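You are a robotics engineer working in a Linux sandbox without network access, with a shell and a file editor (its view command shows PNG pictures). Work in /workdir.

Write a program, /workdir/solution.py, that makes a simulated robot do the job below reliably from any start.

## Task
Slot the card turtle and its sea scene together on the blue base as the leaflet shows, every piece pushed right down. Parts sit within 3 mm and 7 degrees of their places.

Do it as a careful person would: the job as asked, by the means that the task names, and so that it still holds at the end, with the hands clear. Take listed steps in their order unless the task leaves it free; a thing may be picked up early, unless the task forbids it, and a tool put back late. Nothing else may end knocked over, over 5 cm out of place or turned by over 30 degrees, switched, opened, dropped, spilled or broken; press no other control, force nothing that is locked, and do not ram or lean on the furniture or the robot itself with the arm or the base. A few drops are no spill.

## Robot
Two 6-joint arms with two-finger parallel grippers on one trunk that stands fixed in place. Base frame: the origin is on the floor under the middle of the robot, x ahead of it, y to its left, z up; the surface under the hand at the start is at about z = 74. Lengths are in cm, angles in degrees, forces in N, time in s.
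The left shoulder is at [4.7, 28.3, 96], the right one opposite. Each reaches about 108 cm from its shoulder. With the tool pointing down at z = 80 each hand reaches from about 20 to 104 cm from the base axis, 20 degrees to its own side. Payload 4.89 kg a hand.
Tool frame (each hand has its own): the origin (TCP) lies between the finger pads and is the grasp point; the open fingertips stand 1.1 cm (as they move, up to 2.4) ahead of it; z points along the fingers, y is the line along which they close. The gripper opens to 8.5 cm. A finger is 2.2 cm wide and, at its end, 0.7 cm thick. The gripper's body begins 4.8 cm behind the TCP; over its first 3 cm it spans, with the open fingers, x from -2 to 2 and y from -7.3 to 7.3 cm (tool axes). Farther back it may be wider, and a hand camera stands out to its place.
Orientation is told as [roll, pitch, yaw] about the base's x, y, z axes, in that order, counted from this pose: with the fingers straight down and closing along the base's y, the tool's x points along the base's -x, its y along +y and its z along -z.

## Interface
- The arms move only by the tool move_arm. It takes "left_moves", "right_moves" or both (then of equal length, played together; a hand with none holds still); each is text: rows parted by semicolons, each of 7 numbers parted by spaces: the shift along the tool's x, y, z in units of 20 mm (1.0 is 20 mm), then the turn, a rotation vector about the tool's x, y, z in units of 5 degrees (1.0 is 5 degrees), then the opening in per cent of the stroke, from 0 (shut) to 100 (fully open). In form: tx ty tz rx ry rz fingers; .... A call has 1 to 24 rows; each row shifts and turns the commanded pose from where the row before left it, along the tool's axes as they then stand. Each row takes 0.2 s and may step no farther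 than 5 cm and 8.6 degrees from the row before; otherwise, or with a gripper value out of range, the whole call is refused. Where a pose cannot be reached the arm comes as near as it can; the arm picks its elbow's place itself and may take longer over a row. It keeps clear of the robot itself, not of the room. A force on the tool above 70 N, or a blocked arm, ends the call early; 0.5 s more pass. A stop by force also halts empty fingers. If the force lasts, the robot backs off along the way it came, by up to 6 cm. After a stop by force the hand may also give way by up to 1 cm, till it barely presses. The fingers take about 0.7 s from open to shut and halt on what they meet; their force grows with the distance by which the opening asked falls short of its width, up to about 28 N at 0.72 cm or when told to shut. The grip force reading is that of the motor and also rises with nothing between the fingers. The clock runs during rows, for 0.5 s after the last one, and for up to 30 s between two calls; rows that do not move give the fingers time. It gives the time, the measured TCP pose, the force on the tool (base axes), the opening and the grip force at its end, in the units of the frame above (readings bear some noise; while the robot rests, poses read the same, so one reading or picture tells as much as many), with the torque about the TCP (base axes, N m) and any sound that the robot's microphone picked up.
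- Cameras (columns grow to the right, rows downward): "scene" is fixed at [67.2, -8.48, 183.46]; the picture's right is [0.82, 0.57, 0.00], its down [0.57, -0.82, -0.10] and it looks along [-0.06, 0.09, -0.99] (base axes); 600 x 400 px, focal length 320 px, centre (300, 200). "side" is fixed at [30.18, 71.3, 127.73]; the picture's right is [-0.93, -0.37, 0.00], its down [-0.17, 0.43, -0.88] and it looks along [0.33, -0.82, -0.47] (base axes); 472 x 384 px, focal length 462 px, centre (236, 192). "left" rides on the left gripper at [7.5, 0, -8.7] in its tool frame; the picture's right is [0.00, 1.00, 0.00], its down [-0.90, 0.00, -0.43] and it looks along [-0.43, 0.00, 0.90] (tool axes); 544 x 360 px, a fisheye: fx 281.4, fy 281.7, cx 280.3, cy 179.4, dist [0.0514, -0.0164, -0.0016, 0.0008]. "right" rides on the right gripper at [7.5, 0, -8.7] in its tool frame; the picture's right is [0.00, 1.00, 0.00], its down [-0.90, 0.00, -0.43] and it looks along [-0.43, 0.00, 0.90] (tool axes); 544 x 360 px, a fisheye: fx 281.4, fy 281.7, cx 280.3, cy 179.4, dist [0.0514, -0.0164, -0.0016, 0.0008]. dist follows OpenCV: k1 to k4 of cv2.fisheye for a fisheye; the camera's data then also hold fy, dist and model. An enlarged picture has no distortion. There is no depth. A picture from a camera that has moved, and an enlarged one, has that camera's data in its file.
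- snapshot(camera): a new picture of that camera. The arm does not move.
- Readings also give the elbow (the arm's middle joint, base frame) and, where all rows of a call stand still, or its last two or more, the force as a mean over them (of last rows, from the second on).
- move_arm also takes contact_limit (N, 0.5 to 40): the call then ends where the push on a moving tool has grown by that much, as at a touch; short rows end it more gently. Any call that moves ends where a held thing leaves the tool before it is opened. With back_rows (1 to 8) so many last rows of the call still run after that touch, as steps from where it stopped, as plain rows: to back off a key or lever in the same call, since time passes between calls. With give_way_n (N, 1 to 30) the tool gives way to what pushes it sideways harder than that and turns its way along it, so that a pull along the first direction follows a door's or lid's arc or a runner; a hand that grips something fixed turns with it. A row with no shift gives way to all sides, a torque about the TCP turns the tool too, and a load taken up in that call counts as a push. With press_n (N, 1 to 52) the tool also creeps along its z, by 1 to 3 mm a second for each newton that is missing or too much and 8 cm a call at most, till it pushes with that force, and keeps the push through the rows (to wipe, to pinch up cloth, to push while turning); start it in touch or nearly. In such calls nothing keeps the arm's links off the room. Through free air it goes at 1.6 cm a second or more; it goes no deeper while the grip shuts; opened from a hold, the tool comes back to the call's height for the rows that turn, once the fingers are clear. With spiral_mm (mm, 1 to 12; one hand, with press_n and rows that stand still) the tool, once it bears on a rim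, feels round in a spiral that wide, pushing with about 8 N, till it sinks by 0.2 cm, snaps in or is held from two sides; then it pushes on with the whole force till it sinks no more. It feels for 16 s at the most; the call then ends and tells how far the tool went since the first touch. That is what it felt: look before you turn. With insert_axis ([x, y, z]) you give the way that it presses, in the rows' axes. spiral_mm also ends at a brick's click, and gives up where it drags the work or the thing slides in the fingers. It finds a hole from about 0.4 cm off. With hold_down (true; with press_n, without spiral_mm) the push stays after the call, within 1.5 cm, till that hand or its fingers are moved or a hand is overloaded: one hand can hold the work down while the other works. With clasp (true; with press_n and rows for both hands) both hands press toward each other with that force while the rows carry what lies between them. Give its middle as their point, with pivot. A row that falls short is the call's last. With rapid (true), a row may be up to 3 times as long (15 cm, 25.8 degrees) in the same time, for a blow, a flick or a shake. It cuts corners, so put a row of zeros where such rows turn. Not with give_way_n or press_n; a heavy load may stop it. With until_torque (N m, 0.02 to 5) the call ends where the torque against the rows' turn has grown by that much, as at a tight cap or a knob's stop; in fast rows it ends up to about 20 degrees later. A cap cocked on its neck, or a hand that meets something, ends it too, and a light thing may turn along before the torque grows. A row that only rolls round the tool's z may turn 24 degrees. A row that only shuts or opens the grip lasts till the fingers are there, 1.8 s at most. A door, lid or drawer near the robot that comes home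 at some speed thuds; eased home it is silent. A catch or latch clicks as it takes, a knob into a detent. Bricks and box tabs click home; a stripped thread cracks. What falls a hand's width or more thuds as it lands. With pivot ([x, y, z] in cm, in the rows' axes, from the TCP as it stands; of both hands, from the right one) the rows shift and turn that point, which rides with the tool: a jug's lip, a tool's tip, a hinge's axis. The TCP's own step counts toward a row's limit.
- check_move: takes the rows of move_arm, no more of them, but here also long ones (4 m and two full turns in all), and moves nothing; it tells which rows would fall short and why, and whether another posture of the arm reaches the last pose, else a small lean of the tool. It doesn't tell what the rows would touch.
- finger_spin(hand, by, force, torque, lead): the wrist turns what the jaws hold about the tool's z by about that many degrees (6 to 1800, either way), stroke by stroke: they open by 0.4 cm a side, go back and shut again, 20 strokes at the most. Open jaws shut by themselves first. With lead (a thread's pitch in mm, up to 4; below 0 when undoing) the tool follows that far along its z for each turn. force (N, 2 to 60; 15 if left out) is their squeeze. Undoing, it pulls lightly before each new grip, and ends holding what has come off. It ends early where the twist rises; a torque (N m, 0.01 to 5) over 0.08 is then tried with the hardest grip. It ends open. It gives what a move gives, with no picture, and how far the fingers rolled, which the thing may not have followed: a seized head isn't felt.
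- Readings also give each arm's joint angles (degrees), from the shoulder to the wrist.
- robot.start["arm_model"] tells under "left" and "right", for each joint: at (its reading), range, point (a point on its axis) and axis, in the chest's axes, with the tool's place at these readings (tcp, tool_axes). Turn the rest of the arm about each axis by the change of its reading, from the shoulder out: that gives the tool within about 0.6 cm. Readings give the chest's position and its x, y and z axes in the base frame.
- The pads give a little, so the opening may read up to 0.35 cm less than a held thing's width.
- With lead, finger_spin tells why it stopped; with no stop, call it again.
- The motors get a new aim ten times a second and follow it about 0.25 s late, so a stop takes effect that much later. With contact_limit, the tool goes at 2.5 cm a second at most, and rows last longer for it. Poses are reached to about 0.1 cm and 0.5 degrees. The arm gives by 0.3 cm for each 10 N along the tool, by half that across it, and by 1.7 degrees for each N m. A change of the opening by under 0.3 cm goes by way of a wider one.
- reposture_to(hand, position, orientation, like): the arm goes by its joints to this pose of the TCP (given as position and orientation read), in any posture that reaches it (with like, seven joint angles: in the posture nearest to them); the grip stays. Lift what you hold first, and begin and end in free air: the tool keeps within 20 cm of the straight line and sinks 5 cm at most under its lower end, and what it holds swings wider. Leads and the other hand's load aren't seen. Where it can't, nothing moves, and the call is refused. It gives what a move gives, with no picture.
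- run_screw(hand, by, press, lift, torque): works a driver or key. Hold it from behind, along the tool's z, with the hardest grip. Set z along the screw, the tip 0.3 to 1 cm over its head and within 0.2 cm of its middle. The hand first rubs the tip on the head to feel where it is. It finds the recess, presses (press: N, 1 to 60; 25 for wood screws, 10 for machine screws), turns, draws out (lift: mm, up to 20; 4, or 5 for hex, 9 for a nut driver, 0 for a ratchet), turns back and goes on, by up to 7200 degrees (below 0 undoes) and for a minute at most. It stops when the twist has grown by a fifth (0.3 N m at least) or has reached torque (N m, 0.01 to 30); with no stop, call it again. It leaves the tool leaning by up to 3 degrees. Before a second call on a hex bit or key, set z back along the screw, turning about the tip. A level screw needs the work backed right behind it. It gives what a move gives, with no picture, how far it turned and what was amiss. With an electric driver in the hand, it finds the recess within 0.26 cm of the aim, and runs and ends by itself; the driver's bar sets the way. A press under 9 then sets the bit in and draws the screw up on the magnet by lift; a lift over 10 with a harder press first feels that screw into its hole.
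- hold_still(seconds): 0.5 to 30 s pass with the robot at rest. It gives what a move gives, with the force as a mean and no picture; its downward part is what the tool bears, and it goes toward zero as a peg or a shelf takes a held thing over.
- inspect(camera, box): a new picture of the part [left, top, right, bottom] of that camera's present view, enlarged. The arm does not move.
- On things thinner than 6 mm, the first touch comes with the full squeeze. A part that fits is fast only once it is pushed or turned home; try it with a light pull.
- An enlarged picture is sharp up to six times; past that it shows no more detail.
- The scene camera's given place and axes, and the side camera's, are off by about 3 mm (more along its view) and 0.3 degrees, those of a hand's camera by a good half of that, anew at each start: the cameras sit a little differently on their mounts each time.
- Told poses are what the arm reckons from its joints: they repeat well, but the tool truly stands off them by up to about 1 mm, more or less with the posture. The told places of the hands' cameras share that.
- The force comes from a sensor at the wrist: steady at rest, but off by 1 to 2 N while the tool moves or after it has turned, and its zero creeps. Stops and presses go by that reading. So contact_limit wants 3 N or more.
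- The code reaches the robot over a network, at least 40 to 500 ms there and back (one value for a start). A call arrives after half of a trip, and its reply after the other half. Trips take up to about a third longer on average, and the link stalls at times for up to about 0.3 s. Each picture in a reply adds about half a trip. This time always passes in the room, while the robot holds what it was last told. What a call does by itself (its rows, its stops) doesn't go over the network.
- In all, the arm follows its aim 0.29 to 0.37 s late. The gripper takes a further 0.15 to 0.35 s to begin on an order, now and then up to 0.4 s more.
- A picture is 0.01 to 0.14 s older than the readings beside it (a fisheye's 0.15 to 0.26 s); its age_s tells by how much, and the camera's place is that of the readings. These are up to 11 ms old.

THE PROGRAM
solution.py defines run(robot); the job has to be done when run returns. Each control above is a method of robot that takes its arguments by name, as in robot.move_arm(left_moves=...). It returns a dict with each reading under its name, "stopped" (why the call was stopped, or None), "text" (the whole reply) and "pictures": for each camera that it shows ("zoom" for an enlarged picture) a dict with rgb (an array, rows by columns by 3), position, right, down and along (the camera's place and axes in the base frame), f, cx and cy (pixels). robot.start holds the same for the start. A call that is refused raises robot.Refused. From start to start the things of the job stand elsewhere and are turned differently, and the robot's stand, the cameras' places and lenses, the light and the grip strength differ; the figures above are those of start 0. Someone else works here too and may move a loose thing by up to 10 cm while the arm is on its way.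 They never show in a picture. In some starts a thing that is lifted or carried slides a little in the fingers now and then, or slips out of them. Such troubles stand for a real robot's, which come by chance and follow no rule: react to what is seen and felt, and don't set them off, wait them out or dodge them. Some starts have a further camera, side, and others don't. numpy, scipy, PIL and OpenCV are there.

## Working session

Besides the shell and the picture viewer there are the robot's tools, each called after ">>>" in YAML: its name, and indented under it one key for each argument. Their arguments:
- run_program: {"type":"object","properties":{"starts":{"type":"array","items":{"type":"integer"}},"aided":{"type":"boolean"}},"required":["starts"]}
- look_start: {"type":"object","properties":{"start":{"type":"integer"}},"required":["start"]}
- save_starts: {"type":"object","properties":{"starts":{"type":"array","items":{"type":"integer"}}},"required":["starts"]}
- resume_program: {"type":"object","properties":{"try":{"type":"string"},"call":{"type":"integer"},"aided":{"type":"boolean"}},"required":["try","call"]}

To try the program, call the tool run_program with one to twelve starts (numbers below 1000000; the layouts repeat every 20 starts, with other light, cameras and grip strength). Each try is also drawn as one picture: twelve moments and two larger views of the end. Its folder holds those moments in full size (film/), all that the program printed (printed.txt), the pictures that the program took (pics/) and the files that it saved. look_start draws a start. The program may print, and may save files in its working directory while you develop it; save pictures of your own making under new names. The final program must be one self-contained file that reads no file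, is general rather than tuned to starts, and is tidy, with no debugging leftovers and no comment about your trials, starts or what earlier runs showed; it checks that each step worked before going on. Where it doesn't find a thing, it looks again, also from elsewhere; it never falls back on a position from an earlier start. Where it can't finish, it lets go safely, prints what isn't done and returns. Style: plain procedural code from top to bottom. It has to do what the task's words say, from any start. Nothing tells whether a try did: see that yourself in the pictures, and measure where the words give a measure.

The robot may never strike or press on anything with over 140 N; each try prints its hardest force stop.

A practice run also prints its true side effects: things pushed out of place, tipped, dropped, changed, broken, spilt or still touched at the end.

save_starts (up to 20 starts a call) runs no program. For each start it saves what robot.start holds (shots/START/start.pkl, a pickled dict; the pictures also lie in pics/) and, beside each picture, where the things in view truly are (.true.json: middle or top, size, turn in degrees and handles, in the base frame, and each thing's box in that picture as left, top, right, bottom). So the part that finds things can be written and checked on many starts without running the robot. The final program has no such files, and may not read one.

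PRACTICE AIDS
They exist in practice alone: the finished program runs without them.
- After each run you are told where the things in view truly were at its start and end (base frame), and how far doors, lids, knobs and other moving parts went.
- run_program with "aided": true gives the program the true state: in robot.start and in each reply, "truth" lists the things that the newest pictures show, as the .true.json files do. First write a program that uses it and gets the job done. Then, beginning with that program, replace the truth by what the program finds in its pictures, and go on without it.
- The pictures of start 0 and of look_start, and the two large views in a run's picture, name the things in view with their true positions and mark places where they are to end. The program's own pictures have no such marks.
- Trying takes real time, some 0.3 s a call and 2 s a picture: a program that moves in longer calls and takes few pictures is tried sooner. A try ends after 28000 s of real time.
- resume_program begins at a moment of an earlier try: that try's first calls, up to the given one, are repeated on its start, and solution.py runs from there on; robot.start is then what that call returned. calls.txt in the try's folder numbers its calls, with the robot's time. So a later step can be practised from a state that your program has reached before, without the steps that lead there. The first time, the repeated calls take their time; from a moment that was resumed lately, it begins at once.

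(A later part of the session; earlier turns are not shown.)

```bash
cd /workdir; cat src/f_clear.py src/g_grips.py
```

```text
# ---------------------------------------------------------------- keeping clear

MARGIN = 1.0  # kept free around a travelling hand
DEPTHS = (3.4, 2.9, 2.4, 1.9, 1.4)  # how far the fingers may reach over a card
LANES = np.arange(-8.7, 15, 1.45)  # lines along which a piece may be carried past the others
LEAFLET_FOOT = 21.0  # the leaflet leans back on its stand behind the tray
LEAFLET_STAND = place(shift(0, LEAFLET_FOOT, TABLE) @ turn("x", 58), plane_grid(np.arange(-24, 25, 2), np.arange(0, 31, 2))).reshape(-1, 3)


def fingertip(opening):
    """How far the fingertips stand ahead of the TCP; the fingers swing forward as they shut."""
    return np.sqrt(5.75 ** 2 - (opening / 2 - 0.55) ** 2) - 3.33


def hand_boxes(opening):
    """Boxes that hold the hand: in the tool's axes the range of x, the range of |y| and the front in z."""
    half, tip = opening / 2, fingertip(opening)
    fingers = [(-1.1, 1.1, half, half + 0.7, tip), (-1.1, 1.1, half, half + 1.3, tip - 0.7), (-1.4, 1.4, -9, half + 1.7, tip - 3.8)]
    links = [(-width, width, -9, np.interp(back + 1, (4.8, 9.2), (3.05 + 1.07 * half, 6.3 + 0.3 * half)), tip - back)
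             for back, width in ((4.4, 1.4), (5.3, 1.4), (6.2, 2), (7.2, 2), (8.2, 2))]
    camera, wrist = (-5.5, 10, -9, 3.8, -8.4), (-6, 6, -9, 6, -19)
    return np.array([*fingers, *links, camera, wrist])


def hand_points(opening):
    """Points spread over the hand, in the tool's axes."""
    return np.array([(x, side * y, z) for left, right, inner, outer, front in hand_boxes(opening) for side in (-1, 1)
                     for x in np.linspace(left, right, 3) for y in (max(inner, outer / 3), outer)
                     for z in np.linspace(front, front - right - 2, 4)])


def gap(goal, boxes, points):
    """The least room between the points and the boxes at a tool pose; the boxes reach back without end."""
    x, y, z = place(inverse(goal), points).T[:, :, None]
    left, right, inner, outer, front = boxes.T
    return np.maximum.reduce([left - x, x - right, inner - np.abs(y), np.abs(y) - outer, z - front]).min(initial=9) - CARD / 2


def gap_to_ground(goal, boxes):
    corners = boxes[:, [(x, y, 4) for x in (0, 1) for y in (2, 3)]].reshape(-1, 3).clip((-99, 0, -99))
    corners = place(goal, np.r_[corners, corners * (1, -1, 1)])
    return (corners[:, 2] - ground(corners, -0.2)).min()


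def is_clear(goal, boxes, points):
    return gap_to_ground(goal, boxes) > MARGIN and gap(goal, boxes, points) > MARGIN


def others(job, piece=None):
    """The pieces, but for this one, that stand or lie in known places."""
    return [other for other in job.pieces if other is not piece and other.pose is not None]


def obstacles(job, hand=None, but=None):
    """Points of all that is in the way of a hand: the leaflet, the pieces and the other hand."""
    clouds = [place(piece.pose, piece.kind.cloud) for piece in others(job, but)]
    if hand:
        clouds.append(place(tool(job, OTHER[hand]), hand_points(job.opening[OTHER[hand]])))
    return np.concatenate([place(job.room, LEAFLET_STAND), *clouds])


def travel(job, hand, goal, opening=None, load=None):
    """Takes a hand, and the piece that it holds, up, along the lowest clear way and down to the goal."""
    start, points = aim(job, hand), obstacles(job, hand)
    boxes = np.r_[hand_boxes(job.opening[hand]), hand_boxes(job.opening[hand] if opening is None else opening)]
    lanes, care = [None], {}
    if load:
        x, y, z = place(inverse(load.grip.pose), load.kind.outline).T
        # The piece may slide until it leaves the fingers, and must catch on nothing even then.
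        slide = np.clip(fingertip(CARD) - z.min(), 0.7, DEPTHS[0]) - 0.7
        boxes = np.r_[hand_boxes(job.opening[hand]), [(x.min(), x.max(), -9, np.abs(y).max(), z.max() + slide)]]
        lanes += sorted(LANES, key=lambda y: abs(y - start[1, 3]) + abs(y - goal[1, 3]) + 0.1 * abs(y - goal[1, 3]))
        # One that was not drawn straight from its slot may swing round in them, so it goes by feel.
        care = {} if load.standing else dict(contact_limit=10)
    for level in np.arange(min(start[2, 3], goal[2, 3]), 40):
        first, last = (shift(0, 0, max(0, level - end[2, 3])) @ end for end in (start, goal))
        if not (is_clear(first, boxes, points) and is_clear(last, boxes, points)):
            continue
        for lane in lanes:
            bends = [] if lane is None else [shift(0, lane - end[1, 3], level - end[2, 3]) @ end for end in (first, last)]
            way = [first, *bends, last]
            if in_reach(job, hand, *way[1:]) and all(
                    is_clear(step, boxes, points) for a, b in zip(way, way[1:]) for step in sweep(job, hand, a, b, 2)):
                for corner in way:
                    if np.abs(aim(job, hand) - corner).max() > 0.2:
                        move(job, hand, corner, opening=None if corner is first else opening, **care)
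                if load:
                    # It may hang lower than it was taken, so it comes down by feel.
                    if drive(job, hand, [goal], step=0.5, rest=2, contact_limit=5):
                        drive(job, hand, [shift(0, 0, 1) @ aim(job, hand)], rest=2)
                else:
                    move(job, hand, goal, opening=opening, rest=2)
                return
    raise Trouble("the %s hand has no clear way" % hand)


def backed_off(job, hand, goal, opening):
    """The nearest pose behind the goal, along the tool's axis, from which the hand is free to travel."""
    boxes, points = hand_boxes(opening), obstacles(job)
    for back in np.arange(2, 14, 0.5):
        behind = goal @ shift(0, 0, -back)
        if all(is_clear(shift(0, 0, rise) @ behind, boxes, points) for rise in (0, 2, 5)):
            break
    return behind


def park(job, hand):
    goal = job.room @ shift(37 * SIDE[hand], -14, 25) @ pointing_down(0)
    if np.abs(aim(job, hand) - goal).max() > 0.5:
        travel(job, hand, goal)


# ---------------------------------------------------------------- choosing grips
# A grip is the tool's pose in the piece's frame. Costs rank the choices; the lowest is taken.

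FROM_ABOVE = inverse(UPRIGHT) @ pointing_down(90)  # fingers on the faces, coming from the top edge
FLIPS = (np.eye(4), turn("z", 180))
EDGE_BITE = 0.8  # how far the fingertips pass a card that they hold by its edges, where there is room
STEEPEST = 52  # the most that a hand leans near the tray
HANDOVER_COST = 2.5


@cache
def face_grips(name):
    """Grips with a pad on each face of the card."""
    kind, grips = KINDS[name], []
    for angle in range(0, 360, 15):
        frame = turn("z", angle)
        x, y, _ = place(inverse(frame), kind.area).T
        for across in np.arange(-10, 10.1, 0.5):
            between = y[np.abs(x - across) < 1.1]
            for depth in DEPTHS[not kind.tab:] if len(between) else ():
                tip = y[np.abs(x - across) < 1.6].max() - depth
                area = (between > tip).sum() * 0.2 ** 2
                if area > 1.3:
                    at = frame @ shift(across, tip + fingertip(CARD), 0) @ FROM_ABOVE
                    cost = 1 - 0.13 * min(area, 7) + 0.04 * abs(across - x.mean())
                    grips += [SimpleNamespace(pose=at @ flip, width=CARD, depth=depth, cost=cost) for flip in FLIPS]
    return grips


@cache
def edge_grips(name):
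    """Grips on two opposite edges of the card, for one that lies flat."""
    kind, grips = KINDS[name], []
    edge, offsets = along_line(kind.outline, 0.05), np.arange(-12, 12, 0.1)
    approaches = [turn("y", angle) @ flip for angle in (0, 25, -25, 180, 155, 205) for flip in FLIPS]
    for angle in range(0, 180, 10):
        frame = turn("z", angle)
        x, y, _ = place(inverse(frame), edge).T
        between = np.abs(x - offsets[:, None]) < 1.05
        high, low = np.where(between, y, -20).max(1), np.where(between, y, 20).min(1)
        # Both pads must bear on edges that face them, opposite each other, even if the hand is a little off.
        touching = [np.ma.array(np.broadcast_to(x, between.shape), mask=~between | (np.abs(y - side[:, None]) > 0.05))
                    for side in (high, low)]
        skew = np.maximum(touching[0].min(1) - touching[1].max(1), touching[1].min(1) - touching[0].max(1)).filled(9)
        even = np.maximum(np.abs(np.gradient(high)), np.abs(np.gradient(low))) < 0.035
        leeway = 0.1 * ndimage.distance_transform_edt(even & (skew < 0.12 * (high - low)) & (np.abs(high - low - 4.3) < 3.2))
        for i in np.flatnonzero(leeway[::2] > 0.25) * 2:
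            width, at = high[i] - low[i], frame @ shift(offsets[i], (high[i] + low[i]) / 2, 0)
            cost = 1.5 - min(leeway[i], 0.6) + 0.05 * abs(offsets[i] - x.mean()) + max(0, skew[i])
            grips += [SimpleNamespace(pose=at @ approach @ shift(0, 0, EDGE_BITE - fingertip(width)), width=width, depth=EDGE_BITE,
                                      cost=cost + 0.3 * (abs(approach[2, 2]) < 1)) for approach in approaches]
    return grips


def lean_of(goal):
    return np.degrees(np.arccos(np.clip(-goal[2, 2], -1, 1)))


def posture_cost(job, hand, goal):
    """Prefers an upright hand with its camera away from the other hand, on an arm that is not stretched."""
    return (lean_of(goal) / 45) ** 2 + 0.1 * (1 - SIDE[hand] * goal[0, 0]) + 0.02 * max(0, 6 - posture(job, hand, goal).spare)


def hover_height(kind):
    return 3.0 if kind.tab else 9.0


def places(piece):
    """The poses in which the piece is as the leaflet shows."""
    return [piece.place, piece.place @ turn("y", 180)][:1 + piece.kind.symmetric]


def plan_insertion(job, piece, hand, grip, points, slack=0.0):
    """The cost of setting the piece in its place with this grip, and the piece's pose there."""
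    best, boxes = (np.inf, None), hand_boxes(AJAR)
    lever = abs(place(grip.pose, (0, 0, 1.2))[0])
    for target in places(piece) if grip.width == CARD else ():
        seat = target @ grip.pose
        if lean_of(seat) > 35 or not in_reach(job, hand, seat, shift(0, 0, hover_height(piece.kind) + 1) @ seat):
            continue
        room, height = gap(seat, boxes, points) + slack, gap_to_ground(seat, boxes) + slack
        # An arch that is well into the ribs can be let go a little short of the base.
        if height > 0.4 and (room > 0.1 or not piece.kind.tab and gap(shift(0, 0, 3.5) @ seat, boxes, points) > 0):
            cost = posture_cost(job, hand, seat) + lean_of(seat) / 40 + 0.06 * lever ** 2 + 0.5 * np.clip(0.4 - room, 0, 0.4) + (room <= 0.1)
            best = min(best, (cost, target), key=lambda plan: plan[0])
    return best


def target_for(job, piece):
    """The pose in which the held piece can be set in its place; None if the grip does not allow it."""
    return plan_insertion(job, piece, piece.hand, piece.grip, obstacles(job), slack=0.15)[1]


def takers(job, piece, hand):
    """The grips by which this hand may take the piece from the other, with all that they cost, the best first."""
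    points, ranked = obstacles(job, but=piece), []
    for grip in face_grips(piece.kind.name):
        cost = plan_insertion(job, piece, hand, grip, points)[0] if grip.pose[1, 2] < -0.8 else np.inf
        # Failing that, a grip that leaves the top free for handing the piece back.
        top = np.linalg.norm(place(grip.pose, (0, 0, 1.2))[:2] - (0, piece.kind.outline[:, 1].max()))
        ranked.append((grip.cost + min(cost, 2 * HANDOVER_COST + max(0, 4 - top) + abs(grip.pose[1, 2])), grip))
    return sorted(ranked, key=lambda entry: entry[0])


def plan_handover(held, ranked):
    """The cost of the best of the ranked grips that keeps clear of the holding hand, and that grip."""
    best = (np.inf, None)
    giver, giver_boxes = place(held.pose, hand_points(held.width)), hand_boxes(held.width + 1)
    taker, taker_boxes = hand_points(TAKING), hand_boxes(TAKING)
    for cost, grip in ranked:
        if cost > best[0]:
            break
        apart = np.degrees(np.arccos(np.clip(held.pose[:3, 2] @ grip.pose[:3, 2], -1, 1)))
        cost += ((apart - 90) / 60) ** 2
        if 55 < apart < 137 and cost < best[0]:
            room = min(gap(grip.pose, taker_boxes, giver), gap(held.pose, giver_boxes, place(grip.pose, taker)))
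            if room > 0.15:
                best = min(best, (cost + 1.5 * max(0, 0.6 - room), grip), key=lambda plan: plan[0])
    return HANDOVER_COST + best[0], best[1]


def pick_options(piece):
    """Ways to close the fingers on the piece as it stands or lies: least cost, grip, tool pose and opening."""
    options = []
    for askew in (0,) if piece.standing else (0, 18, -18, 36, -36):
        # Fingers that come a little askew set a leaning card upright as they shut.
        swing = shift(0, 0, 1.4) @ turn("x", askew) @ shift(0, 0, -1.4)
        opening = 1.3 + 0.3 * piece.kind.middle[1] if piece.standing else 2 + abs(askew) / 20
        options += [(grip.cost + abs(askew) / 45, grip, piece.pose @ grip.pose @ swing, opening)
                    for grip in face_grips(piece.kind.name) if askew == 0 or grip.depth < 2.5]
    if not piece.standing:
        options += [(grip.cost + HANDOVER_COST, grip, piece.pose @ grip.pose, min(STROKE, grip.width + 1.4))
                    for grip in edge_grips(piece.kind.name)]
    options = [option for option in options if lean_of(option[2]) < STEEPEST]
    return sorted(options, key=lambda option: option[0] + (lean_of(option[2]) / 45) ** 2)


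def plan_pick(job, piece):
    """The best way to take the piece up, all the way to its place considered, or None if there is none."""
    best, ranked = None, {}
    points, own = obstacles(job, but=piece), place(piece.pose, piece.kind.cloud)
    near = points[np.linalg.norm(points - own.mean(0), axis=1) < 24]
    for least, grip, goal, opening in pick_options(piece):
        if best and least + (lean_of(goal) / 45) ** 2 > best.cost:
            break
        boxes, by_edges = np.r_[hand_boxes(opening), hand_boxes(grip.width)], grip.width > CARD
        short = -gap_to_ground(goal, boxes) / -goal[2, 2]
        if short > ((EDGE_BITE - 0.08 if abs(grip.pose[2, 2]) > 0.99 else 0.3) if by_edges else -0.3):
            continue
        if by_edges and short > 0:
            back = shift(0, 0, -short)
            grip, goal = SimpleNamespace(pose=grip.pose @ back, width=grip.width, depth=EDGE_BITE - short, cost=grip.cost), goal @ back
            least += 0.4 * short
        room = gap(goal, boxes, near)
        if room < (0 if piece.standing else 0.15) or not by_edges and gap(goal, hand_boxes(opening), own) < 0.1:
            continue
        least += (1 if piece.standing else 2.5) * max(0, 0.7 - room) + 0.5 * sum(
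            np.abs(goal - failed).max() < 1 for failed in piece.failed) ** 2
        for hand in HANDS:
            if SIDE[hand] * goal[0, 3] < -17 or not in_reach(job, hand, goal, goal @ shift(0, 0, -4), shift(0, 0, 4) @ goal):
                continue
            cost = least + posture_cost(job, hand, goal) + 0.02 * max(0, -SIDE[hand] * goal[0, 3])
            cost -= HANDOVER_COST * by_edges
            after = plan_insertion(job, piece, hand, grip, points)[0]
            direct = np.isfinite(after)
            if not direct and (not best or cost + HANDOVER_COST < best.cost) and not (piece.standing and best):
                if hand not in ranked:
                    ranked[hand] = takers(job, piece, OTHER[hand])
                after = plan_handover(grip, ranked[hand])[0]
            if cost + after < (best.cost if best else np.inf):
                best = SimpleNamespace(cost=cost + after, hand=hand, grip=grip, goal=goal, opening=opening, direct=direct)
    return best
```

```bash
cd /workdir; cat src/h_look.py
```

```text
# ---------------------------------------------------------------- looking for the pieces

AROUND = [(0, 22), (80, 20), (-70, 12), (130, 10), (0, -12), (40, 0)]  # yaw and lean of views from all sides


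def hand_for(spot):
    return "left" if spot[0] < 0 else "right"


def middle_of(piece):
    return place(piece.pose, piece.kind.middle)


def frame_for(kind, at, spare=1.0):
    """Points that a picture of the piece at that pose has to take in."""
    return place(at, box_around(kind.outline.min(0) - spare, kind.outline.max(0) + spare))


def look(job, hand, points):
    view = photograph(job, hand, points)
    analyse(view, job.balance[hand])
    return view


def look_at(job, hand, piece, at, spare=1.0):
    return evidence(look(job, hand, frame_for(piece.kind, at, spare)), piece.kind, others(job, piece))


def go_to_view(job, hand, target, choices, opening=STROKE):
    """Takes the hand to the first of the views that is open to it, and tells whether there was one."""
    for distance, yaw, lean, above in choices:
        goal = viewpoint(job, hand, target, distance, SIDE[hand] * yaw, lean, above)
        if np.abs(aim(job, hand) - goal).max() < 0.3:
            return True
        if in_reach(job, hand, goal) and is_clear(goal, hand_boxes(opening), obstacles(job, hand)):
            try:
                travel(job, hand, goal, opening)
                return True
            except Trouble as trouble:
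                print("Looking from elsewhere: %s" % trouble)
    return False


def upright(at):
    """The pose without its lean."""
    return shift(*at[:3, 3]) @ turn("z", np.degrees(np.arctan2(at[1, 0], at[0, 0]))) @ UPRIGHT


def laid_flat(at, pivot):
    """The pose, turned about a point until the card is level."""
    level = Rotation.align_vectors([(0, 0, 1)], [at[:3, 2] * np.sign(at[2, 2])])[0].as_matrix()
    return pose(pivot, level) @ shift(*-pivot) @ at


def follow_base(job):
    """Looks whether the base has been shifted, and if so reckons from its new place."""
    grid = plane_grid(np.arange(-27, 27, 0.05), np.arange(-24, 24, 0.05))
    for hand in HANDS:
        park(job, OTHER[hand])
        if not go_to_view(job, hand, (0, 0, 0), [(38, yaw, -10, 10) for yaw in (0, 30)]):
            continue
        view = look(job, hand, grid[::50, ::50].reshape(-1, 3))
        found = base_among(sample(np.float32(has_colour(view, "blue")), project(view, grid)) > 0.5, grid, 0.02)
        if found is not None:
            found = found @ turn("z", 180 * (found[0, 0] < 0))
            if np.any(np.abs(difference(np.eye(4), found)) > (0.3, 0.3, 1, 1, 1, 1)):
                job.base, job.room = {one: job.base[one] @ found for one in HANDS}, inverse(found) @ job.room
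            return


def survey(job):
    """Finds the pieces in the racks and gives each the nearest place that is meant for its kind."""
    wanted, found = [name for name, _, _ in LEAFLET], []
    for yaw, lean in ((0, 20), (25, 28), (-25, 12)):
        racks = {}
        for hand in HANDS if wanted else ():
            centres = [np.array([29 * SIDE[hand], y, 2]) for y in (-10, 0, 10)]
            views = [look(job, hand, box_around(centre - (13, 3, 2), centre + (13, 3, 2))) for centre in centres
                     if go_to_view(job, hand, centre, [(34, yaw, lean, 10)])]
            if views:
                racks[hand] = (views, centres[0] - (12, 4, 2), centres[-1] + (12, 4, 10))
        for one in find_in_racks(racks, wanted, found):
            found.append(one)
            wanted.remove(one.kind.name)
    for name in PIECES:
        pieces = [piece for piece in job.pieces if piece.kind.name == name]
        poses = [upright(one.pose) for one in found if one.kind.name == name]
        order = min(permutations(pieces, len(poses)),
                    key=lambda order: sum(np.linalg.norm((piece.place - at)[:2, 3]) for piece, at in zip(order, poses)))
        for piece, at in zip(order, poses):
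            piece.pose, piece.home, piece.last, piece.standing = at, at, at[:2, 3], True


def find_in_slot(job, piece):
    """Has a close look at a piece that should stand in its rack, and tells whether it does."""
    hand = hand_for(middle_of(piece))
    if not go_to_view(job, hand, middle_of(piece), [(28, yaw, 22, 12) for yaw in (0, 20, 40)], READY):
        return False
    found = fit([look_at(job, hand, piece, piece.pose)], piece.kind, piece.pose, (0.3, 0, 0.3, 1, 0.7, 0))
    if found.quality < SURE or np.any(np.abs(difference(piece.home, found.pose)) > (0.5, 0.5, 0.5, 6, 4, 4)):
        return False
    piece.pose = upright(found.pose)
    return True


def search_around(job, piece, centre, radius, distance, count, attempt):
    """The best fit of the piece within the radius of a point, from several sides; None if it is out of sight."""
    hand, views = hand_for(centre), []
    low, high = np.r_[centre[:2] - radius, TABLE], np.r_[centre[0] + radius, min(centre[1] + radius, LEAFLET_FOOT - 1), 11]
    park(job, OTHER[hand])
    for yaw, lean in AROUND:
        if len(views) < count and go_to_view(job, hand, centre, [(distance, yaw + (0, 25, -25)[attempt], lean, 12)]):
            sphere = centre + radius * np.r_[np.eye(3), -np.eye(3)]
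            views.append(evidence(look(job, hand, sphere), piece.kind, others(job, piece)))
    if len(views) < 2:
        return None
    found = find_fallen(views, piece.kind, low, high)
    # Standing in a slot and lying flat are the likeliest ways to come to rest, so they win a near tie.
    guesses = [(at, (0.2, 0.3, 0.1, 2, 1, 2)) for at in (piece.home, piece.place)
               if at is not None and np.linalg.norm(at[:2, 3] - centre[:2]) < radius]
    if abs(found.pose[2, 2]) > 0.98:
        guesses.append((laid_flat(found.pose, middle_of(found)), (0.15, 0.15, 0.1, 0, 0, 2)))
    likely = max((fit(views, piece.kind, at, spread) for at, spread in guesses), key=lambda one: one.score, default=found)
    return likely if likely.score > 0.95 * found.score else found


def clearance(kind, at):
    """How far the card's middle plane keeps above the tray and the table."""
    points = place(at, kind.cloud)
    return (points[:, 2] - ground(points, 0.2)).min()


def is_supported(job, piece, at):
    """Whether the piece could rest at that pose."""
    return min(clearance(piece.kind, at), cKDTree(obstacles(job, but=piece)).query(place(at, piece.kind.cloud))[0].min()) < 0.9


def hunt(job, piece, attempt):
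    """Looks for a piece however it lies, and tells whether it was found.

    It begins where the piece was last and goes on over the whole tray, unless the piece is plain to see.
    """
    follow_base(job)
    finds, radius = [], 2.5 + np.linalg.norm(piece.kind.outline - piece.kind.middle, axis=1).max()
    for spot in [piece.last, *((x, y) for y in (0, 14, -14) for x in (-29, 0, 29))]:
        rough = search_around(job, piece, np.r_[spot, 1], 16, 38, 3, attempt)
        if rough and rough.quality > 0.7 * SURE:
            close = search_around(job, piece, middle_of(rough), radius, 29, 4, attempt)
            finds += [close] if close and close.quality > SURE and is_supported(job, piece, close.pose) else []
        if finds and finds[-1].score > PLAIN and attempt != 1:
            break
    if not finds:
        print("%s: it is nowhere to be seen" % piece.kind.name)
        return False
    found = max(finds, key=lambda one: one.score)
    # What has fallen rests on the tray or the table.
    afloat = clearance(piece.kind, found.pose) - CARD / 2 * abs(found.pose[2, 2])
    piece.pose, piece.last = shift(0, 0, -afloat * (abs(afloat) < 0.35 and abs(found.pose[2, 2]) > 0.3)) @ found.pose, middle_of(found)[:2]
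    piece.standing = piece.home is not None and misplacement(piece, piece.home)[0] < 0.4
    return True


def misplacement(piece, wanted):
    """How far the piece is from a pose, with 22 degrees counted as 1 cm, and that pose as nearly turned as may be."""
    centre, results = shift(*piece.kind.middle), []
    for at in (wanted, wanted @ turn("y", 180))[:1 + piece.kind.symmetric]:
        error = difference(at @ centre, piece.pose @ centre)
        results.append((max(np.linalg.norm(error[:3]), np.linalg.norm(error[3:]) / 22), at))
    return min(results, key=lambda result: result[0])


def is_in_slot(piece):
    """Whether the piece is in its place, though it may lean or stand proud."""
    error = difference(misplacement(piece, piece.place)[1], piece.pose)
    return np.all(np.abs(error) < (0.7, 0.7 if piece.kind.tab else 3.8, 0.7, 12, 12, 12))


def watch(job, hand, piece, choice=0):
    """Takes the free hand to where it sees the piece's face just above its place."""
    target = piece.place[:3, 3] + (0, 0, hover_height(piece.kind) + piece.kind.middle[1] - 0.5)
    yaws = (35, 20, 50) if piece.kind.tab else (75, 60, 90)
    return go_to_view(job, hand, target, [(distance, yaw, 20, -14) for yaw in yaws[choice:] for distance in (34, 38)])


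def observe(job, piece):
    """Has the free hand see how the piece sits in the fingers, and tells whether it could."""
    holder, kind, random = tool(job, piece.hand), piece.kind, np.random.default_rng(0)
    expected, pads = holder @ inverse(piece.grip.pose), place(piece.grip.pose, (0, 0, 1.4))
    views = [look_at(job, OTHER[piece.hand], piece, expected, 2)]
    found = fit(views, kind, expected, (0.4, 0.8, 0, 0, 0, 6), pads)
    turns = nudges(random.uniform(-1, 1, (12000, 6)) * (2.5, 2.5, 0, 0, 0, 180))
    turns[::2] = turns[::2] @ turn("y", 180)
    other_way = best_fits(views, kind, expected @ shift(*pads) @ turns @ shift(*-pads), (0.3, 0.3, 0, 0, 0, 5), 2)[0]
    if other_way.score > found.score + 0.1:
        found = other_way
    if found.quality < SURE:
        return False
    # The slot that a piece came from tells its place in the fingers better than a picture does, unless it has slid.
    if not piece.standing or np.any(np.abs(difference(expected, found.pose)[[0, 1, 5]]) > (0.3, 0.25, 1.5)):
        piece.grip = SimpleNamespace(pose=inverse(found.pose) @ holder, width=CARD)
    return True


def looks_seated(piece, views):
    found = fit(views, piece.kind, piece.place, (0.2, 0.3, 0, 2, 0, 2))
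    return found.quality > SURE and misplacement(found, piece.place)[0] < SEATED
```

```bash
cd /workdir; cat src/i_handle.py src/j_run.py
```

```text
# ---------------------------------------------------------------- handling the pieces

def is_held(job, hand, width):
    return abs(job.reading[hand + "_opening"] - width) < (0.18 if width == CARD else 0.9)


def check_held(job, piece):
    if not is_held(job, piece.hand, piece.grip.width):
        raise Trouble("it is not in the %s hand" % piece.hand)


def take_hold(job, piece, plan):
    """Closes the fingers on the piece where it is."""
    hand, grip = plan.hand, plan.grip
    piece.failed.append(plan.goal)
    travel(job, hand, backed_off(job, hand, plan.goal, plan.opening), plan.opening)
    if grip.width == CARD:
        drive(job, hand, [plan.goal], step=0.5, contact_limit=6)
    else:
        # Feel for the ground, then leave room for the fingertips to swing forward.
        swing = fingertip(grip.width) - fingertip(plan.opening)
        drive(job, hand, [plan.goal @ shift(0, 0, -0.7)], step=0.5, contact_limit=5)
        felt = drive(job, hand, [plan.goal @ shift(0, 0, swing + 0.6)], step=0.12, contact_limit=4)
        drive(job, hand, [aim(job, hand) @ shift(0, 0, 0.03 - swing) if felt else plan.goal])
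    if difference(plan.goal, tool(job, hand))[2] < (-0.7 if grip.width == CARD else -0.45):
        raise Trouble("the %s hand met something on its way in" % hand)
    drive(job, hand, [], opening=max(SHUT, grip.width - 1.3), rest=3)
    # A leaning card keeps the fingers apart until it is lifted and can swing upright.
    askew = grip.width == CARD and not piece.standing and CARD < job.reading[hand + "_opening"] < plan.opening - 1
    if not (askew or is_held(job, hand, grip.width)):
        raise Trouble("the %s hand missed it" % hand)
    piece.grip = SimpleNamespace(pose=grip.pose @ shift(*difference(plan.goal, tool(job, hand))[:3] * (1, 0, 1)), width=grip.width)
    piece.hand, piece.last, piece.pose = hand, middle_of(piece)[:2], None


def pick_up(job, piece, plan):
    if piece.standing and SIDE[plan.hand] * plan.goal[0, 3] > 17:
        watch(job, OTHER[plan.hand], piece)
    else:
        park(job, OTHER[plan.hand])
    take_hold(job, piece, plan)
    drive(job, plan.hand, [shift(0, 0, 3 if piece.standing else 4) @ aim(job, plan.hand)], step=0.5, contact_limit=15)
    if job.reading["stopped"] or not is_held(job, plan.hand, plan.grip.width):
        if job.reading[plan.hand + "_opening"] > CARD / 2:
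            drive(job, plan.hand, [plan.goal], step=0.5, contact_limit=4)
        piece.hand = None
        raise Trouble("it does not come up in the %s hand" % plan.hand)
    piece.failed.pop()


def open_spots(job, hand):
    """Points on this hand's rack, the farthest from all pieces first."""
    spots, points = plane_grid(SIDE[hand] * np.arange(21, 36, 3.5), np.arange(-5, 6, 2.5)).reshape(-1, 3), obstacles(job)
    return sorted(spots, key=lambda spot: 0.1 * np.linalg.norm(spot) - min(9, np.linalg.norm(points - spot, axis=1).min(initial=9)))


def meeting_pose(job, giver, held, taken):
    """A pose of the piece at which both hands have it, each leaning towards its own side."""
    across, up = held[:3, 2] - taken[:3, 2], 0.05 * held[:3, 0] - held[:3, 2] - taken[:3, 2]
    axes = Rotation.align_vectors([(-SIDE[giver], 0, 0), (0, 0, 1)], [across, up], weights=(np.inf, 1))[0].as_matrix()
    card = pose(axes=axes) @ shift(*-place(taken, (0, 0, 1.4)))
    height, points = 9 + 0.4 * max(0, lean_of(card @ held) - 45), obstacles(job)
    for rise in (0, 3, 6, 10):
        for spot in [*open_spots(job, giver), *((x * SIDE[giver], -3, 0) for x in (17, 14, 11))]:
            for heading in (0, 20, -20, 40, -40):
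                at = shift(*spot) @ shift(0, 0, height + rise) @ turn("z", heading) @ card
                if (in_reach(job, giver, at @ held, at @ held @ shift(0, 0, -8))
                        and in_reach(job, OTHER[giver], at @ taken, at @ taken @ shift(0, 0, -8))
                        and all(is_clear(shift(0, 0, -3) @ at @ grip, hand_boxes(6), points) for grip in (held, taken))):
                    return at
    raise Trouble("the hands cannot meet")


def hand_over(job, piece):
    """Passes the piece to the other hand, for a grip with which it can be slotted in."""
    giver, taker = piece.hand, OTHER[piece.hand]
    grip = plan_handover(piece.grip, takers(job, piece, taker))[1]
    if grip is None:
        raise Trouble("the %s hand finds nowhere to take it" % taker)
    park(job, taker)
    travel(job, giver, meeting_pose(job, giver, piece.grip.pose, grip.pose) @ piece.grip.pose, load=piece)
    check_held(job, piece)
    piece.last = tool(job, giver)[:2, 3]
    goal = tool(job, giver) @ inverse(piece.grip.pose) @ grip.pose
    travel(job, taker, goal @ shift(0, 0, -grip.depth - 4), TAKING)
    move(job, taker, goal, step=0.5, contact_limit=8)
    drive(job, taker, [], opening=SHUT, rest=3)
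    if not is_held(job, taker, CARD):
        raise Trouble("the %s hand missed it" % taker)
    opening = piece.grip.width + 1
    piece.hand, piece.grip, piece.standing = taker, grip, False
    drive(job, giver, [], opening=opening, rest=2)
    move(job, giver, aim(job, giver) @ shift(0, 0, -8), step=2)
    check_held(job, piece)


def height_left(job, piece, target):
    return (tool(job, piece.hand) @ inverse(piece.grip.pose))[2, 3] - target[2, 3]


def press_home(job, piece, target, feel=False):
    """Lowers the held piece into its place and presses it down; feeling round for the slot, if asked to."""
    hand, seat = piece.hand, target @ piece.grip.pose
    drive(job, hand, [shift(0, 0, -0.1) @ seat], step=0.4, contact_limit=5)
    check_held(job, piece)
    left = height_left(job, piece, target)
    way = dict(spiral_mm=4) if feel and left > 0.6 else dict(give_way_n=2)
    drive(job, hand, [], rest=int(np.clip(6 + 10 * left, 6, 24)), press_n=8, insert_axis=[-float(part) for part in seat[2, :3]], **way)
    check_held(job, piece)


def let_go(job, piece, at):
    hand = piece.hand
    drive(job, hand, [shift(0, 0, 0.3) @ aim(job, hand)])
    drive(job, hand, [], opening=AJAR, rest=2)
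    piece.hand, piece.pose, piece.last, piece.standing = None, at, at[:2, 3], False
    move(job, hand, backed_off(job, hand, aim(job, hand), AJAR), step=1.5)


def insert(job, piece):
    """Carries the piece to its place and slots it in, unless it has slid too far in the fingers for that."""
    hand, hover = piece.hand, shift(0, 0, hover_height(piece.kind))
    target = target_for(job, piece)
    travel(job, hand, hover @ target @ piece.grip.pose, load=piece)
    for attempt in range(3):
        check_held(job, piece)
        piece.last, before = target[:2, 3], piece.grip
        if not any(watch(job, OTHER[hand], piece, choice) and observe(job, piece) for choice in range(3)) and not piece.standing:
            raise Trouble("its place in the fingers is not to be seen")
        target = target_for(job, piece)
        if target is None:
            return
        if piece.grip is not before:
            goal = hover @ target @ piece.grip.pose
            if np.abs(difference(aim(job, hand), goal)[3:]).max() > 20:
                travel(job, hand, goal, load=piece)
            move(job, hand, goal, step=1)
        press_home(job, piece, target, feel=attempt > 0)
        if height_left(job, piece, target) > 0.35:
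            piece.standing = False
            observe(job, piece)
        if height_left(job, piece, target) < (0.45 if piece.kind.tab else 2.3 if attempt < 2 else 3.6):
            return let_go(job, piece, target)
        move(job, hand, shift(0, 0, hover[2, 3] - height_left(job, piece, target)) @ aim(job, hand), step=1)
    raise Trouble("it does not go in")


def straighten(job, piece, plan):
    """Presses down, upright, a piece that is in its slot but leans or stands proud."""
    target = misplacement(piece, piece.place)[1]
    park(job, OTHER[plan.hand])
    take_hold(job, piece, plan)
    press_home(job, piece, target)
    let_go(job, piece, target)


def put_down(job, piece):
    """Lays the held piece down on a free part of a rack."""
    hand, goals = piece.hand, []
    park(job, OTHER[hand])
    for spot in open_spots(job, hand)[:5]:
        for heading in (0, 90, -90, 180):
            turned = turn("z", heading) @ pose(axes=aim(job, hand)[:3, :3])
            points = place(turned @ inverse(piece.grip.pose), piece.kind.outline)
            goals.append(shift(*(spot - (*points[:, :2].mean(0), points[:, 2].min() - 2.5))) @ turned)
    goal = next((goal for goal in goals if in_reach(job, hand, goal)), goals[0])
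    travel(job, hand, goal, load=piece)
    drive(job, hand, [shift(0, 0, -2.5) @ goal], step=0.4, contact_limit=4)
    drive(job, hand, [], opening=piece.grip.width + 2, rest=3)
    piece.hand, piece.last, piece.standing = None, goal[:2, 3], False
    drive(job, hand, [aim(job, hand) @ shift(0, 0, -6)], step=1.5)


def shoved(kind, at, rear, step, pitches):
    """How a card comes to rest when a point of its edge is pushed on by a small step; None if it is blocked."""
    pivot, hinge = place(at, rear), np.cross((0, 0, 1), at[:3, 2] * np.sign(at[2, 2]))
    slope = np.linalg.norm(hinge)
    if clearance(kind, shift(*step) @ at) < -0.6 * slope:
        return None
    poses = [nudge(np.r_[pivot + step, pitch * hinge / max(slope, 0.1)]) @ shift(*-pivot) @ at for pitch in pitches]
    return min((shift(0, 0, CARD / 2 - clearance(kind, one)) @ one for one in poses), key=lambda one: place(one, kind.middle)[2])


def overlap(kind, at, points):
    """How deep the points reach into the card."""
    local = place(inverse(at), points)
    return np.max(depth_in(kind, local) * (np.abs(local[:, 2]) < 0.45))


def edge_touch(piece, ahead, aside, axes):
    """For a push on the card's edge, so far aside of its middle: the tool's pose, the card's point and the card's pose."""
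    own, boxes = place(piece.pose, piece.kind.cloud), hand_boxes(SHUT)
    rear = np.argmin(own @ ahead + 99 * (np.abs(np.cross(own - own.mean(0), ahead)[:, 2] - aside) > 0.4))
    start = shift(*own[rear] - 1.6 * ahead) @ axes
    rise = 0.1 - gap_to_ground(start, boxes)
    start = shift(0, 0, rise) @ start
    return (start, piece.kind.cloud[rear], piece.pose) if rise < fingertip(SHUT) and gap(start, boxes, own) > 0.1 else None


def face_touch(piece, ahead, tree, axes):
    """The same for pressing the card flat on the highest ground under it, to drag it along."""
    kind, own = piece.kind, place(piece.pose, piece.kind.cloud)
    top, room = ground(own).max(), tree.query(own)[0]
    borne = (depth_in(kind, kind.cloud) > 0.4) & (ground(own, 0.5) == top)
    if not borne.any() or abs(piece.pose[2, 2]) < (0.99 if room.min() < 0.5 else 0.85) or own[:, 2].min() > top + 0.4:
        return None
    index = np.argmax(np.minimum(room, 2.2) - 0.2 * own @ ahead + 99 * borne)
    at = shift(0, 0, top + CARD / 2 - own[index, 2]) @ laid_flat(piece.pose, own[index])
    return shift(*own[index, :2], top + CARD + fingertip(SHUT)) @ axes, kind.cloud[index], at


def pushes(job, piece, hand, angle, yaw, aside):
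    """Pushes of growing length with the shut fingers, while there is room; on the card's face if aside is None."""
    kind, ahead, axes, dragging = piece.kind, turn("z", angle)[:3, 0], pointing_down(angle + yaw), aside is None
    points, boxes = obstacles(job, but=piece), hand_boxes(SHUT)
    tree = cKDTree(points)
    touch = face_touch(piece, ahead, tree, axes) if dragging else edge_touch(piece, ahead, aside, axes)
    if touch is None or not in_reach(job, hand, touch[0], shift(*7 * ahead) @ touch[0]):
        return
    start, point, at = touch
    crowded, resting = np.mean(tree.query(place(at, kind.cloud))[0] < 0.5), overlap(kind, at, points) > 0.3
    mark = np.r_[middle_of(piece)[:2], 3 * ahead[:2], 9 if dragging else 1.2 * aside]
    for length in np.arange(-0.6, 6.1, 0.3):
        end = shift(*ahead * (length + 0.6)) @ start
        if length > 0.1:
            # A card rides up or down a step of the tray, but keeps its lean against another piece.
            at = shoved(kind, at, point, 0.3 * ahead, (0,) if crowded or dragging else range(-5, 6))
        if at is None or gap(end, boxes, points) < 0.2 or gap_to_ground(end, boxes) < 0.05:
            return
        if dragging and ground(end[:3, 3], 0.3) < ground(start[:3, 3]):
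            return
        cloud = place(at, kind.cloud)
        room = tree.query(cloud)[0]
        if np.mean(room < 0.5) > crowded + 0.02 or not resting and overlap(kind, at, points) > 0.35:
            return
        if place(inverse(job.room), cloud.mean(0))[1] < TABLE_EDGE + 2.3:
            return
        # A card that is dragged must lie firmly when it is let go.
        if length > 0.8 and not (dragging and ground(cloud.mean(0), 1.0) < ground(start[:3, 3])):
            merit = min(room.min(), 4) + 3 * cloud[:, 2].mean() + ground(cloud).mean() + (1 if aside else -0.1) * length
            yield SimpleNamespace(merit=merit - 0.5 * dragging, start=start, end=end, result=at, dragging=dragging, mark=mark)


def best_pushes(job, piece, hand, asides):
    """The best push from each side that has not been tried yet, the most promising first."""
    options = [max((push for yaw in (0, 90, 180, 270) for push in pushes(job, piece, hand, angle, yaw, aside)),
                   key=lambda push: push.merit, default=None) for angle, aside in product(range(0, 360, 15), asides)]
    options = [push for push in options if push and all(np.linalg.norm(push.mark - tried) > 1.5 for tried in piece.pushed)]
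    return sorted(options, key=lambda push: -push.merit)


def plan_push(job, piece, hand):
    """A straight push after which the piece can be taken, else one that turns it or gains room, else None."""
    lying = piece.pose
    for push in best_pushes(job, piece, hand, (0, None)):
        piece.pose = push.result
        plan, piece.pose = plan_pick(job, piece), lying
        if plan:
            return push
    return next(iter(best_pushes(job, piece, hand, (-1.3, 0, 1.3, None))), None)


def push_free(job, piece):
    """Pushes a piece that the fingers cannot take towards where they can, and tells whether there was a way."""
    hand = hand_for(middle_of(piece))
    push = plan_push(job, piece, hand)
    if push is None:
        return False
    piece.pushed.append(push.mark)
    park(job, OTHER[hand])
    travel(job, hand, backed_off(job, hand, push.start, SHUT), SHUT)
    drive(job, hand, [shift(0, 0, 0.6) @ push.start], step=0.5, contact_limit=5)
    felt = drive(job, hand, [shift(0, 0, -0.5) @ push.start], step=0.12, contact_limit=4)
    way = push.end[:3, 3] - push.start[:3, 3]
    if push.dragging:
        drive(job, hand, [shift(*way) @ aim(job, hand)], step=0.15, press_n=3)
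        move(job, hand, shift(0, 0, 0.5) @ aim(job, hand))
    else:
        if felt:
            drive(job, hand, [shift(0, 0, 0.04) @ aim(job, hand)])
        drive(job, hand, [shift(*way) @ aim(job, hand)], step=0.3, contact_limit=6)
    piece.last = place(push.result, piece.kind.middle)[:2]
    move(job, hand, shift(*-0.5 * way / np.linalg.norm(way)) @ aim(job, hand), shift(0, 0, 8) @ aim(job, hand), step=1.5)
    return True


def back_off(job, piece):
    """After a mishap: notes whether the piece is still held, and draws the empty hands away from it."""
    if piece.hand and not is_held(job, piece.hand, piece.grip.width):
        piece.last, piece.hand = (piece.last + tool(job, piece.hand)[:2, 3]) / 2, None
    piece.standing = False
    for hand in HANDS:
        if hand != piece.hand and tool(job, hand)[2, 3] < 20:
            squeezing = job.reading[hand + "_opening"] > job.opening[hand] + 0.15
            drive(job, hand, [], opening=max(AJAR, job.reading[hand + "_opening"] + 0.7 * squeezing), rest=2)
            drive(job, hand, [aim(job, hand) @ shift(0, 0, -5)], step=1.5)


# ---------------------------------------------------------------- the job

SEATED = 0.25  # how near its place a piece has to be seen


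def is_seated(job, piece):
    """Looks from the piece's own side whether it is right down in its place."""
    hand = hand_for(piece.place[:2, 3])
    park(job, OTHER[hand])
    choices = [(30, 45, 22, 8), (30, 0, 0, 8)] if piece.kind.tab else [(30, 90, 25, 5), (30, 70, 25, 5)]
    return any(go_to_view(job, hand, middle_of(piece), [choice]) and looks_seated(piece, [look_at(job, hand, piece, piece.place)])
               for choice in choices)


def build(job, piece):
    """Gets one piece into its place from wherever it is, and tells whether that worked."""
    mishaps = straightened = stuck = blocked = 0
    for _ in range(14):
        if stuck > 2:
            break
        try:
            if piece.hand and mishaps > 1:
                put_down(job, piece)
            if not piece.hand:
                mishaps = 0
                if not (piece.standing and find_in_slot(job, piece) or hunt(job, piece, attempt=stuck)):
                    piece.standing, stuck = False, stuck + 1
                    continue
                off = misplacement(piece, piece.place)[0]
                # A seated arch must never be drawn out again, for it would lift the ribs with it.
                if off < SEATED + straightened * (0.08 if piece.kind.tab else 0.25):
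                    return True
                plan = plan_pick(job, piece)
                if plan is None and is_in_slot(piece) and off < 2 * SEATED:
                    return True
                if plan is None:
                    stuck += is_in_slot(piece) or not push_free(job, piece)
                    continue
                if is_in_slot(piece) and straightened < 2 and plan.direct:
                    straightened += 1
                    straighten(job, piece, plan)
                    continue
                pick_up(job, piece, plan)
            if target_for(job, piece) is None:
                hand_over(job, piece)
                continue
            watcher = OTHER[piece.hand]
            insert(job, piece)
            if piece.hand:
                continue
            # The arches hide one another from the watching hand.
            if piece.kind.tab and looks_seated(piece, [look_at(job, watcher, piece, piece.place)]) or is_seated(job, piece):
                return True
        except Trouble as trouble:
            print("%s: %s" % (piece.kind.name, trouble))
            mishaps, blocked = mishaps + 1, blocked + ("blocked" in str(trouble))
            back_off(job, piece)
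            if blocked > 1:
                raise
    if piece.hand:
        put_down(job, piece)
    return False


def inspect_all(job):
    """The figures that do not look right in a last view from each side; the shell's pieces hold one another."""
    doubtful = []
    for hand in HANDS:
        park(job, OTHER[hand])
        centre = np.array([6 * SIDE[hand], 0, 3])
        views = [look(job, hand, box_around(centre - (8, 11, 3), centre + (8, 11, 5))) for yaw in (0, 50)
                 if go_to_view(job, hand, centre, [(36, yaw, 25, 8)])]
        for piece in job.pieces:
            if piece.kind.name in FIGURES and hand_for(piece.place[:2, 3]) == hand:
                if not looks_seated(piece, [evidence(view, piece.kind, others(job, piece)) for view in views]):
                    doubtful.append(piece)
    return [piece for piece in doubtful if not is_seated(job, piece)]


def new_piece(name, x, y):
    kind = KINDS[name]
    return SimpleNamespace(
        kind=kind, place=shift(x, y, 0) @ turn("z", 0 if kind.tab else 90) @ UPRIGHT,
        pose=None,  # where it is, if that is known and it is not held
        home=None, standing=False,  # its slot in the rack, and whether it stands there or was drawn straight from there
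        last=np.zeros(2),  # where to look for it first
        hand=None, grip=None,  # who holds it, and how
        failed=[], pushed=[],  # the tool poses at which taking it has failed, and the pushes tried on it
        done=False)


def new_job(robot):
    start = robot.start
    return SimpleNamespace(
        robot=robot, reading=start, pieces=[new_piece(*entry) for entry in LEAFLET],
        arm={hand: measure_arm(start, hand) for hand in HANDS},
        aim={hand: told_pose(start, hand) for hand in HANDS},
        opening=dict.fromkeys(HANDS, STROKE),
        base=dict.fromkeys(HANDS, turn("z", -90)),  # the base's pose in the robot's frame, as each arm finds it
        room=np.eye(4),  # the base's first place, from which the wall, the leaflet and the table's edge are reckoned
        mount={hand: inverse(told_pose(start, hand)) @ camera_pose(start["pictures"][hand]) for hand in HANDS},
        mount_error=dict.fromkeys(HANDS, np.eye(4)), balance={})


def assemble(job):
    find_base(job)
    for hand in HANDS:
        calibrate(job, hand)
        park(job, hand)
    survey(job)
    waiting = iter(job.pieces)
    for step in STEPS:
        pieces = [next(waiting) for _ in step]
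        for piece in pieces * 2:
            piece.done = piece.done or build(job, piece)
        if not all(piece.done for piece in pieces):
            raise Trouble("a step of the leaflet cannot be finished")
    for piece in inspect_all(job):
        piece.done = build(job, piece)


def run(robot):
    job = new_job(robot)
    try:
        assemble(job)
    except (Trouble, robot.Refused) as trouble:
        print("Stopped: %s" % trouble)
    for hand in HANDS:
        try:
            for piece in job.pieces:
                if piece.hand == hand:
                    put_down(job, piece)
            park(job, hand)
        except (Trouble, robot.Refused) as trouble:
            print("Clearing away: %s" % trouble)
    missing = [piece.kind.name for piece in job.pieces if not piece.done]
    print("Not in place: " + ", ".join(missing) if missing else "All pieces are in place.")
```

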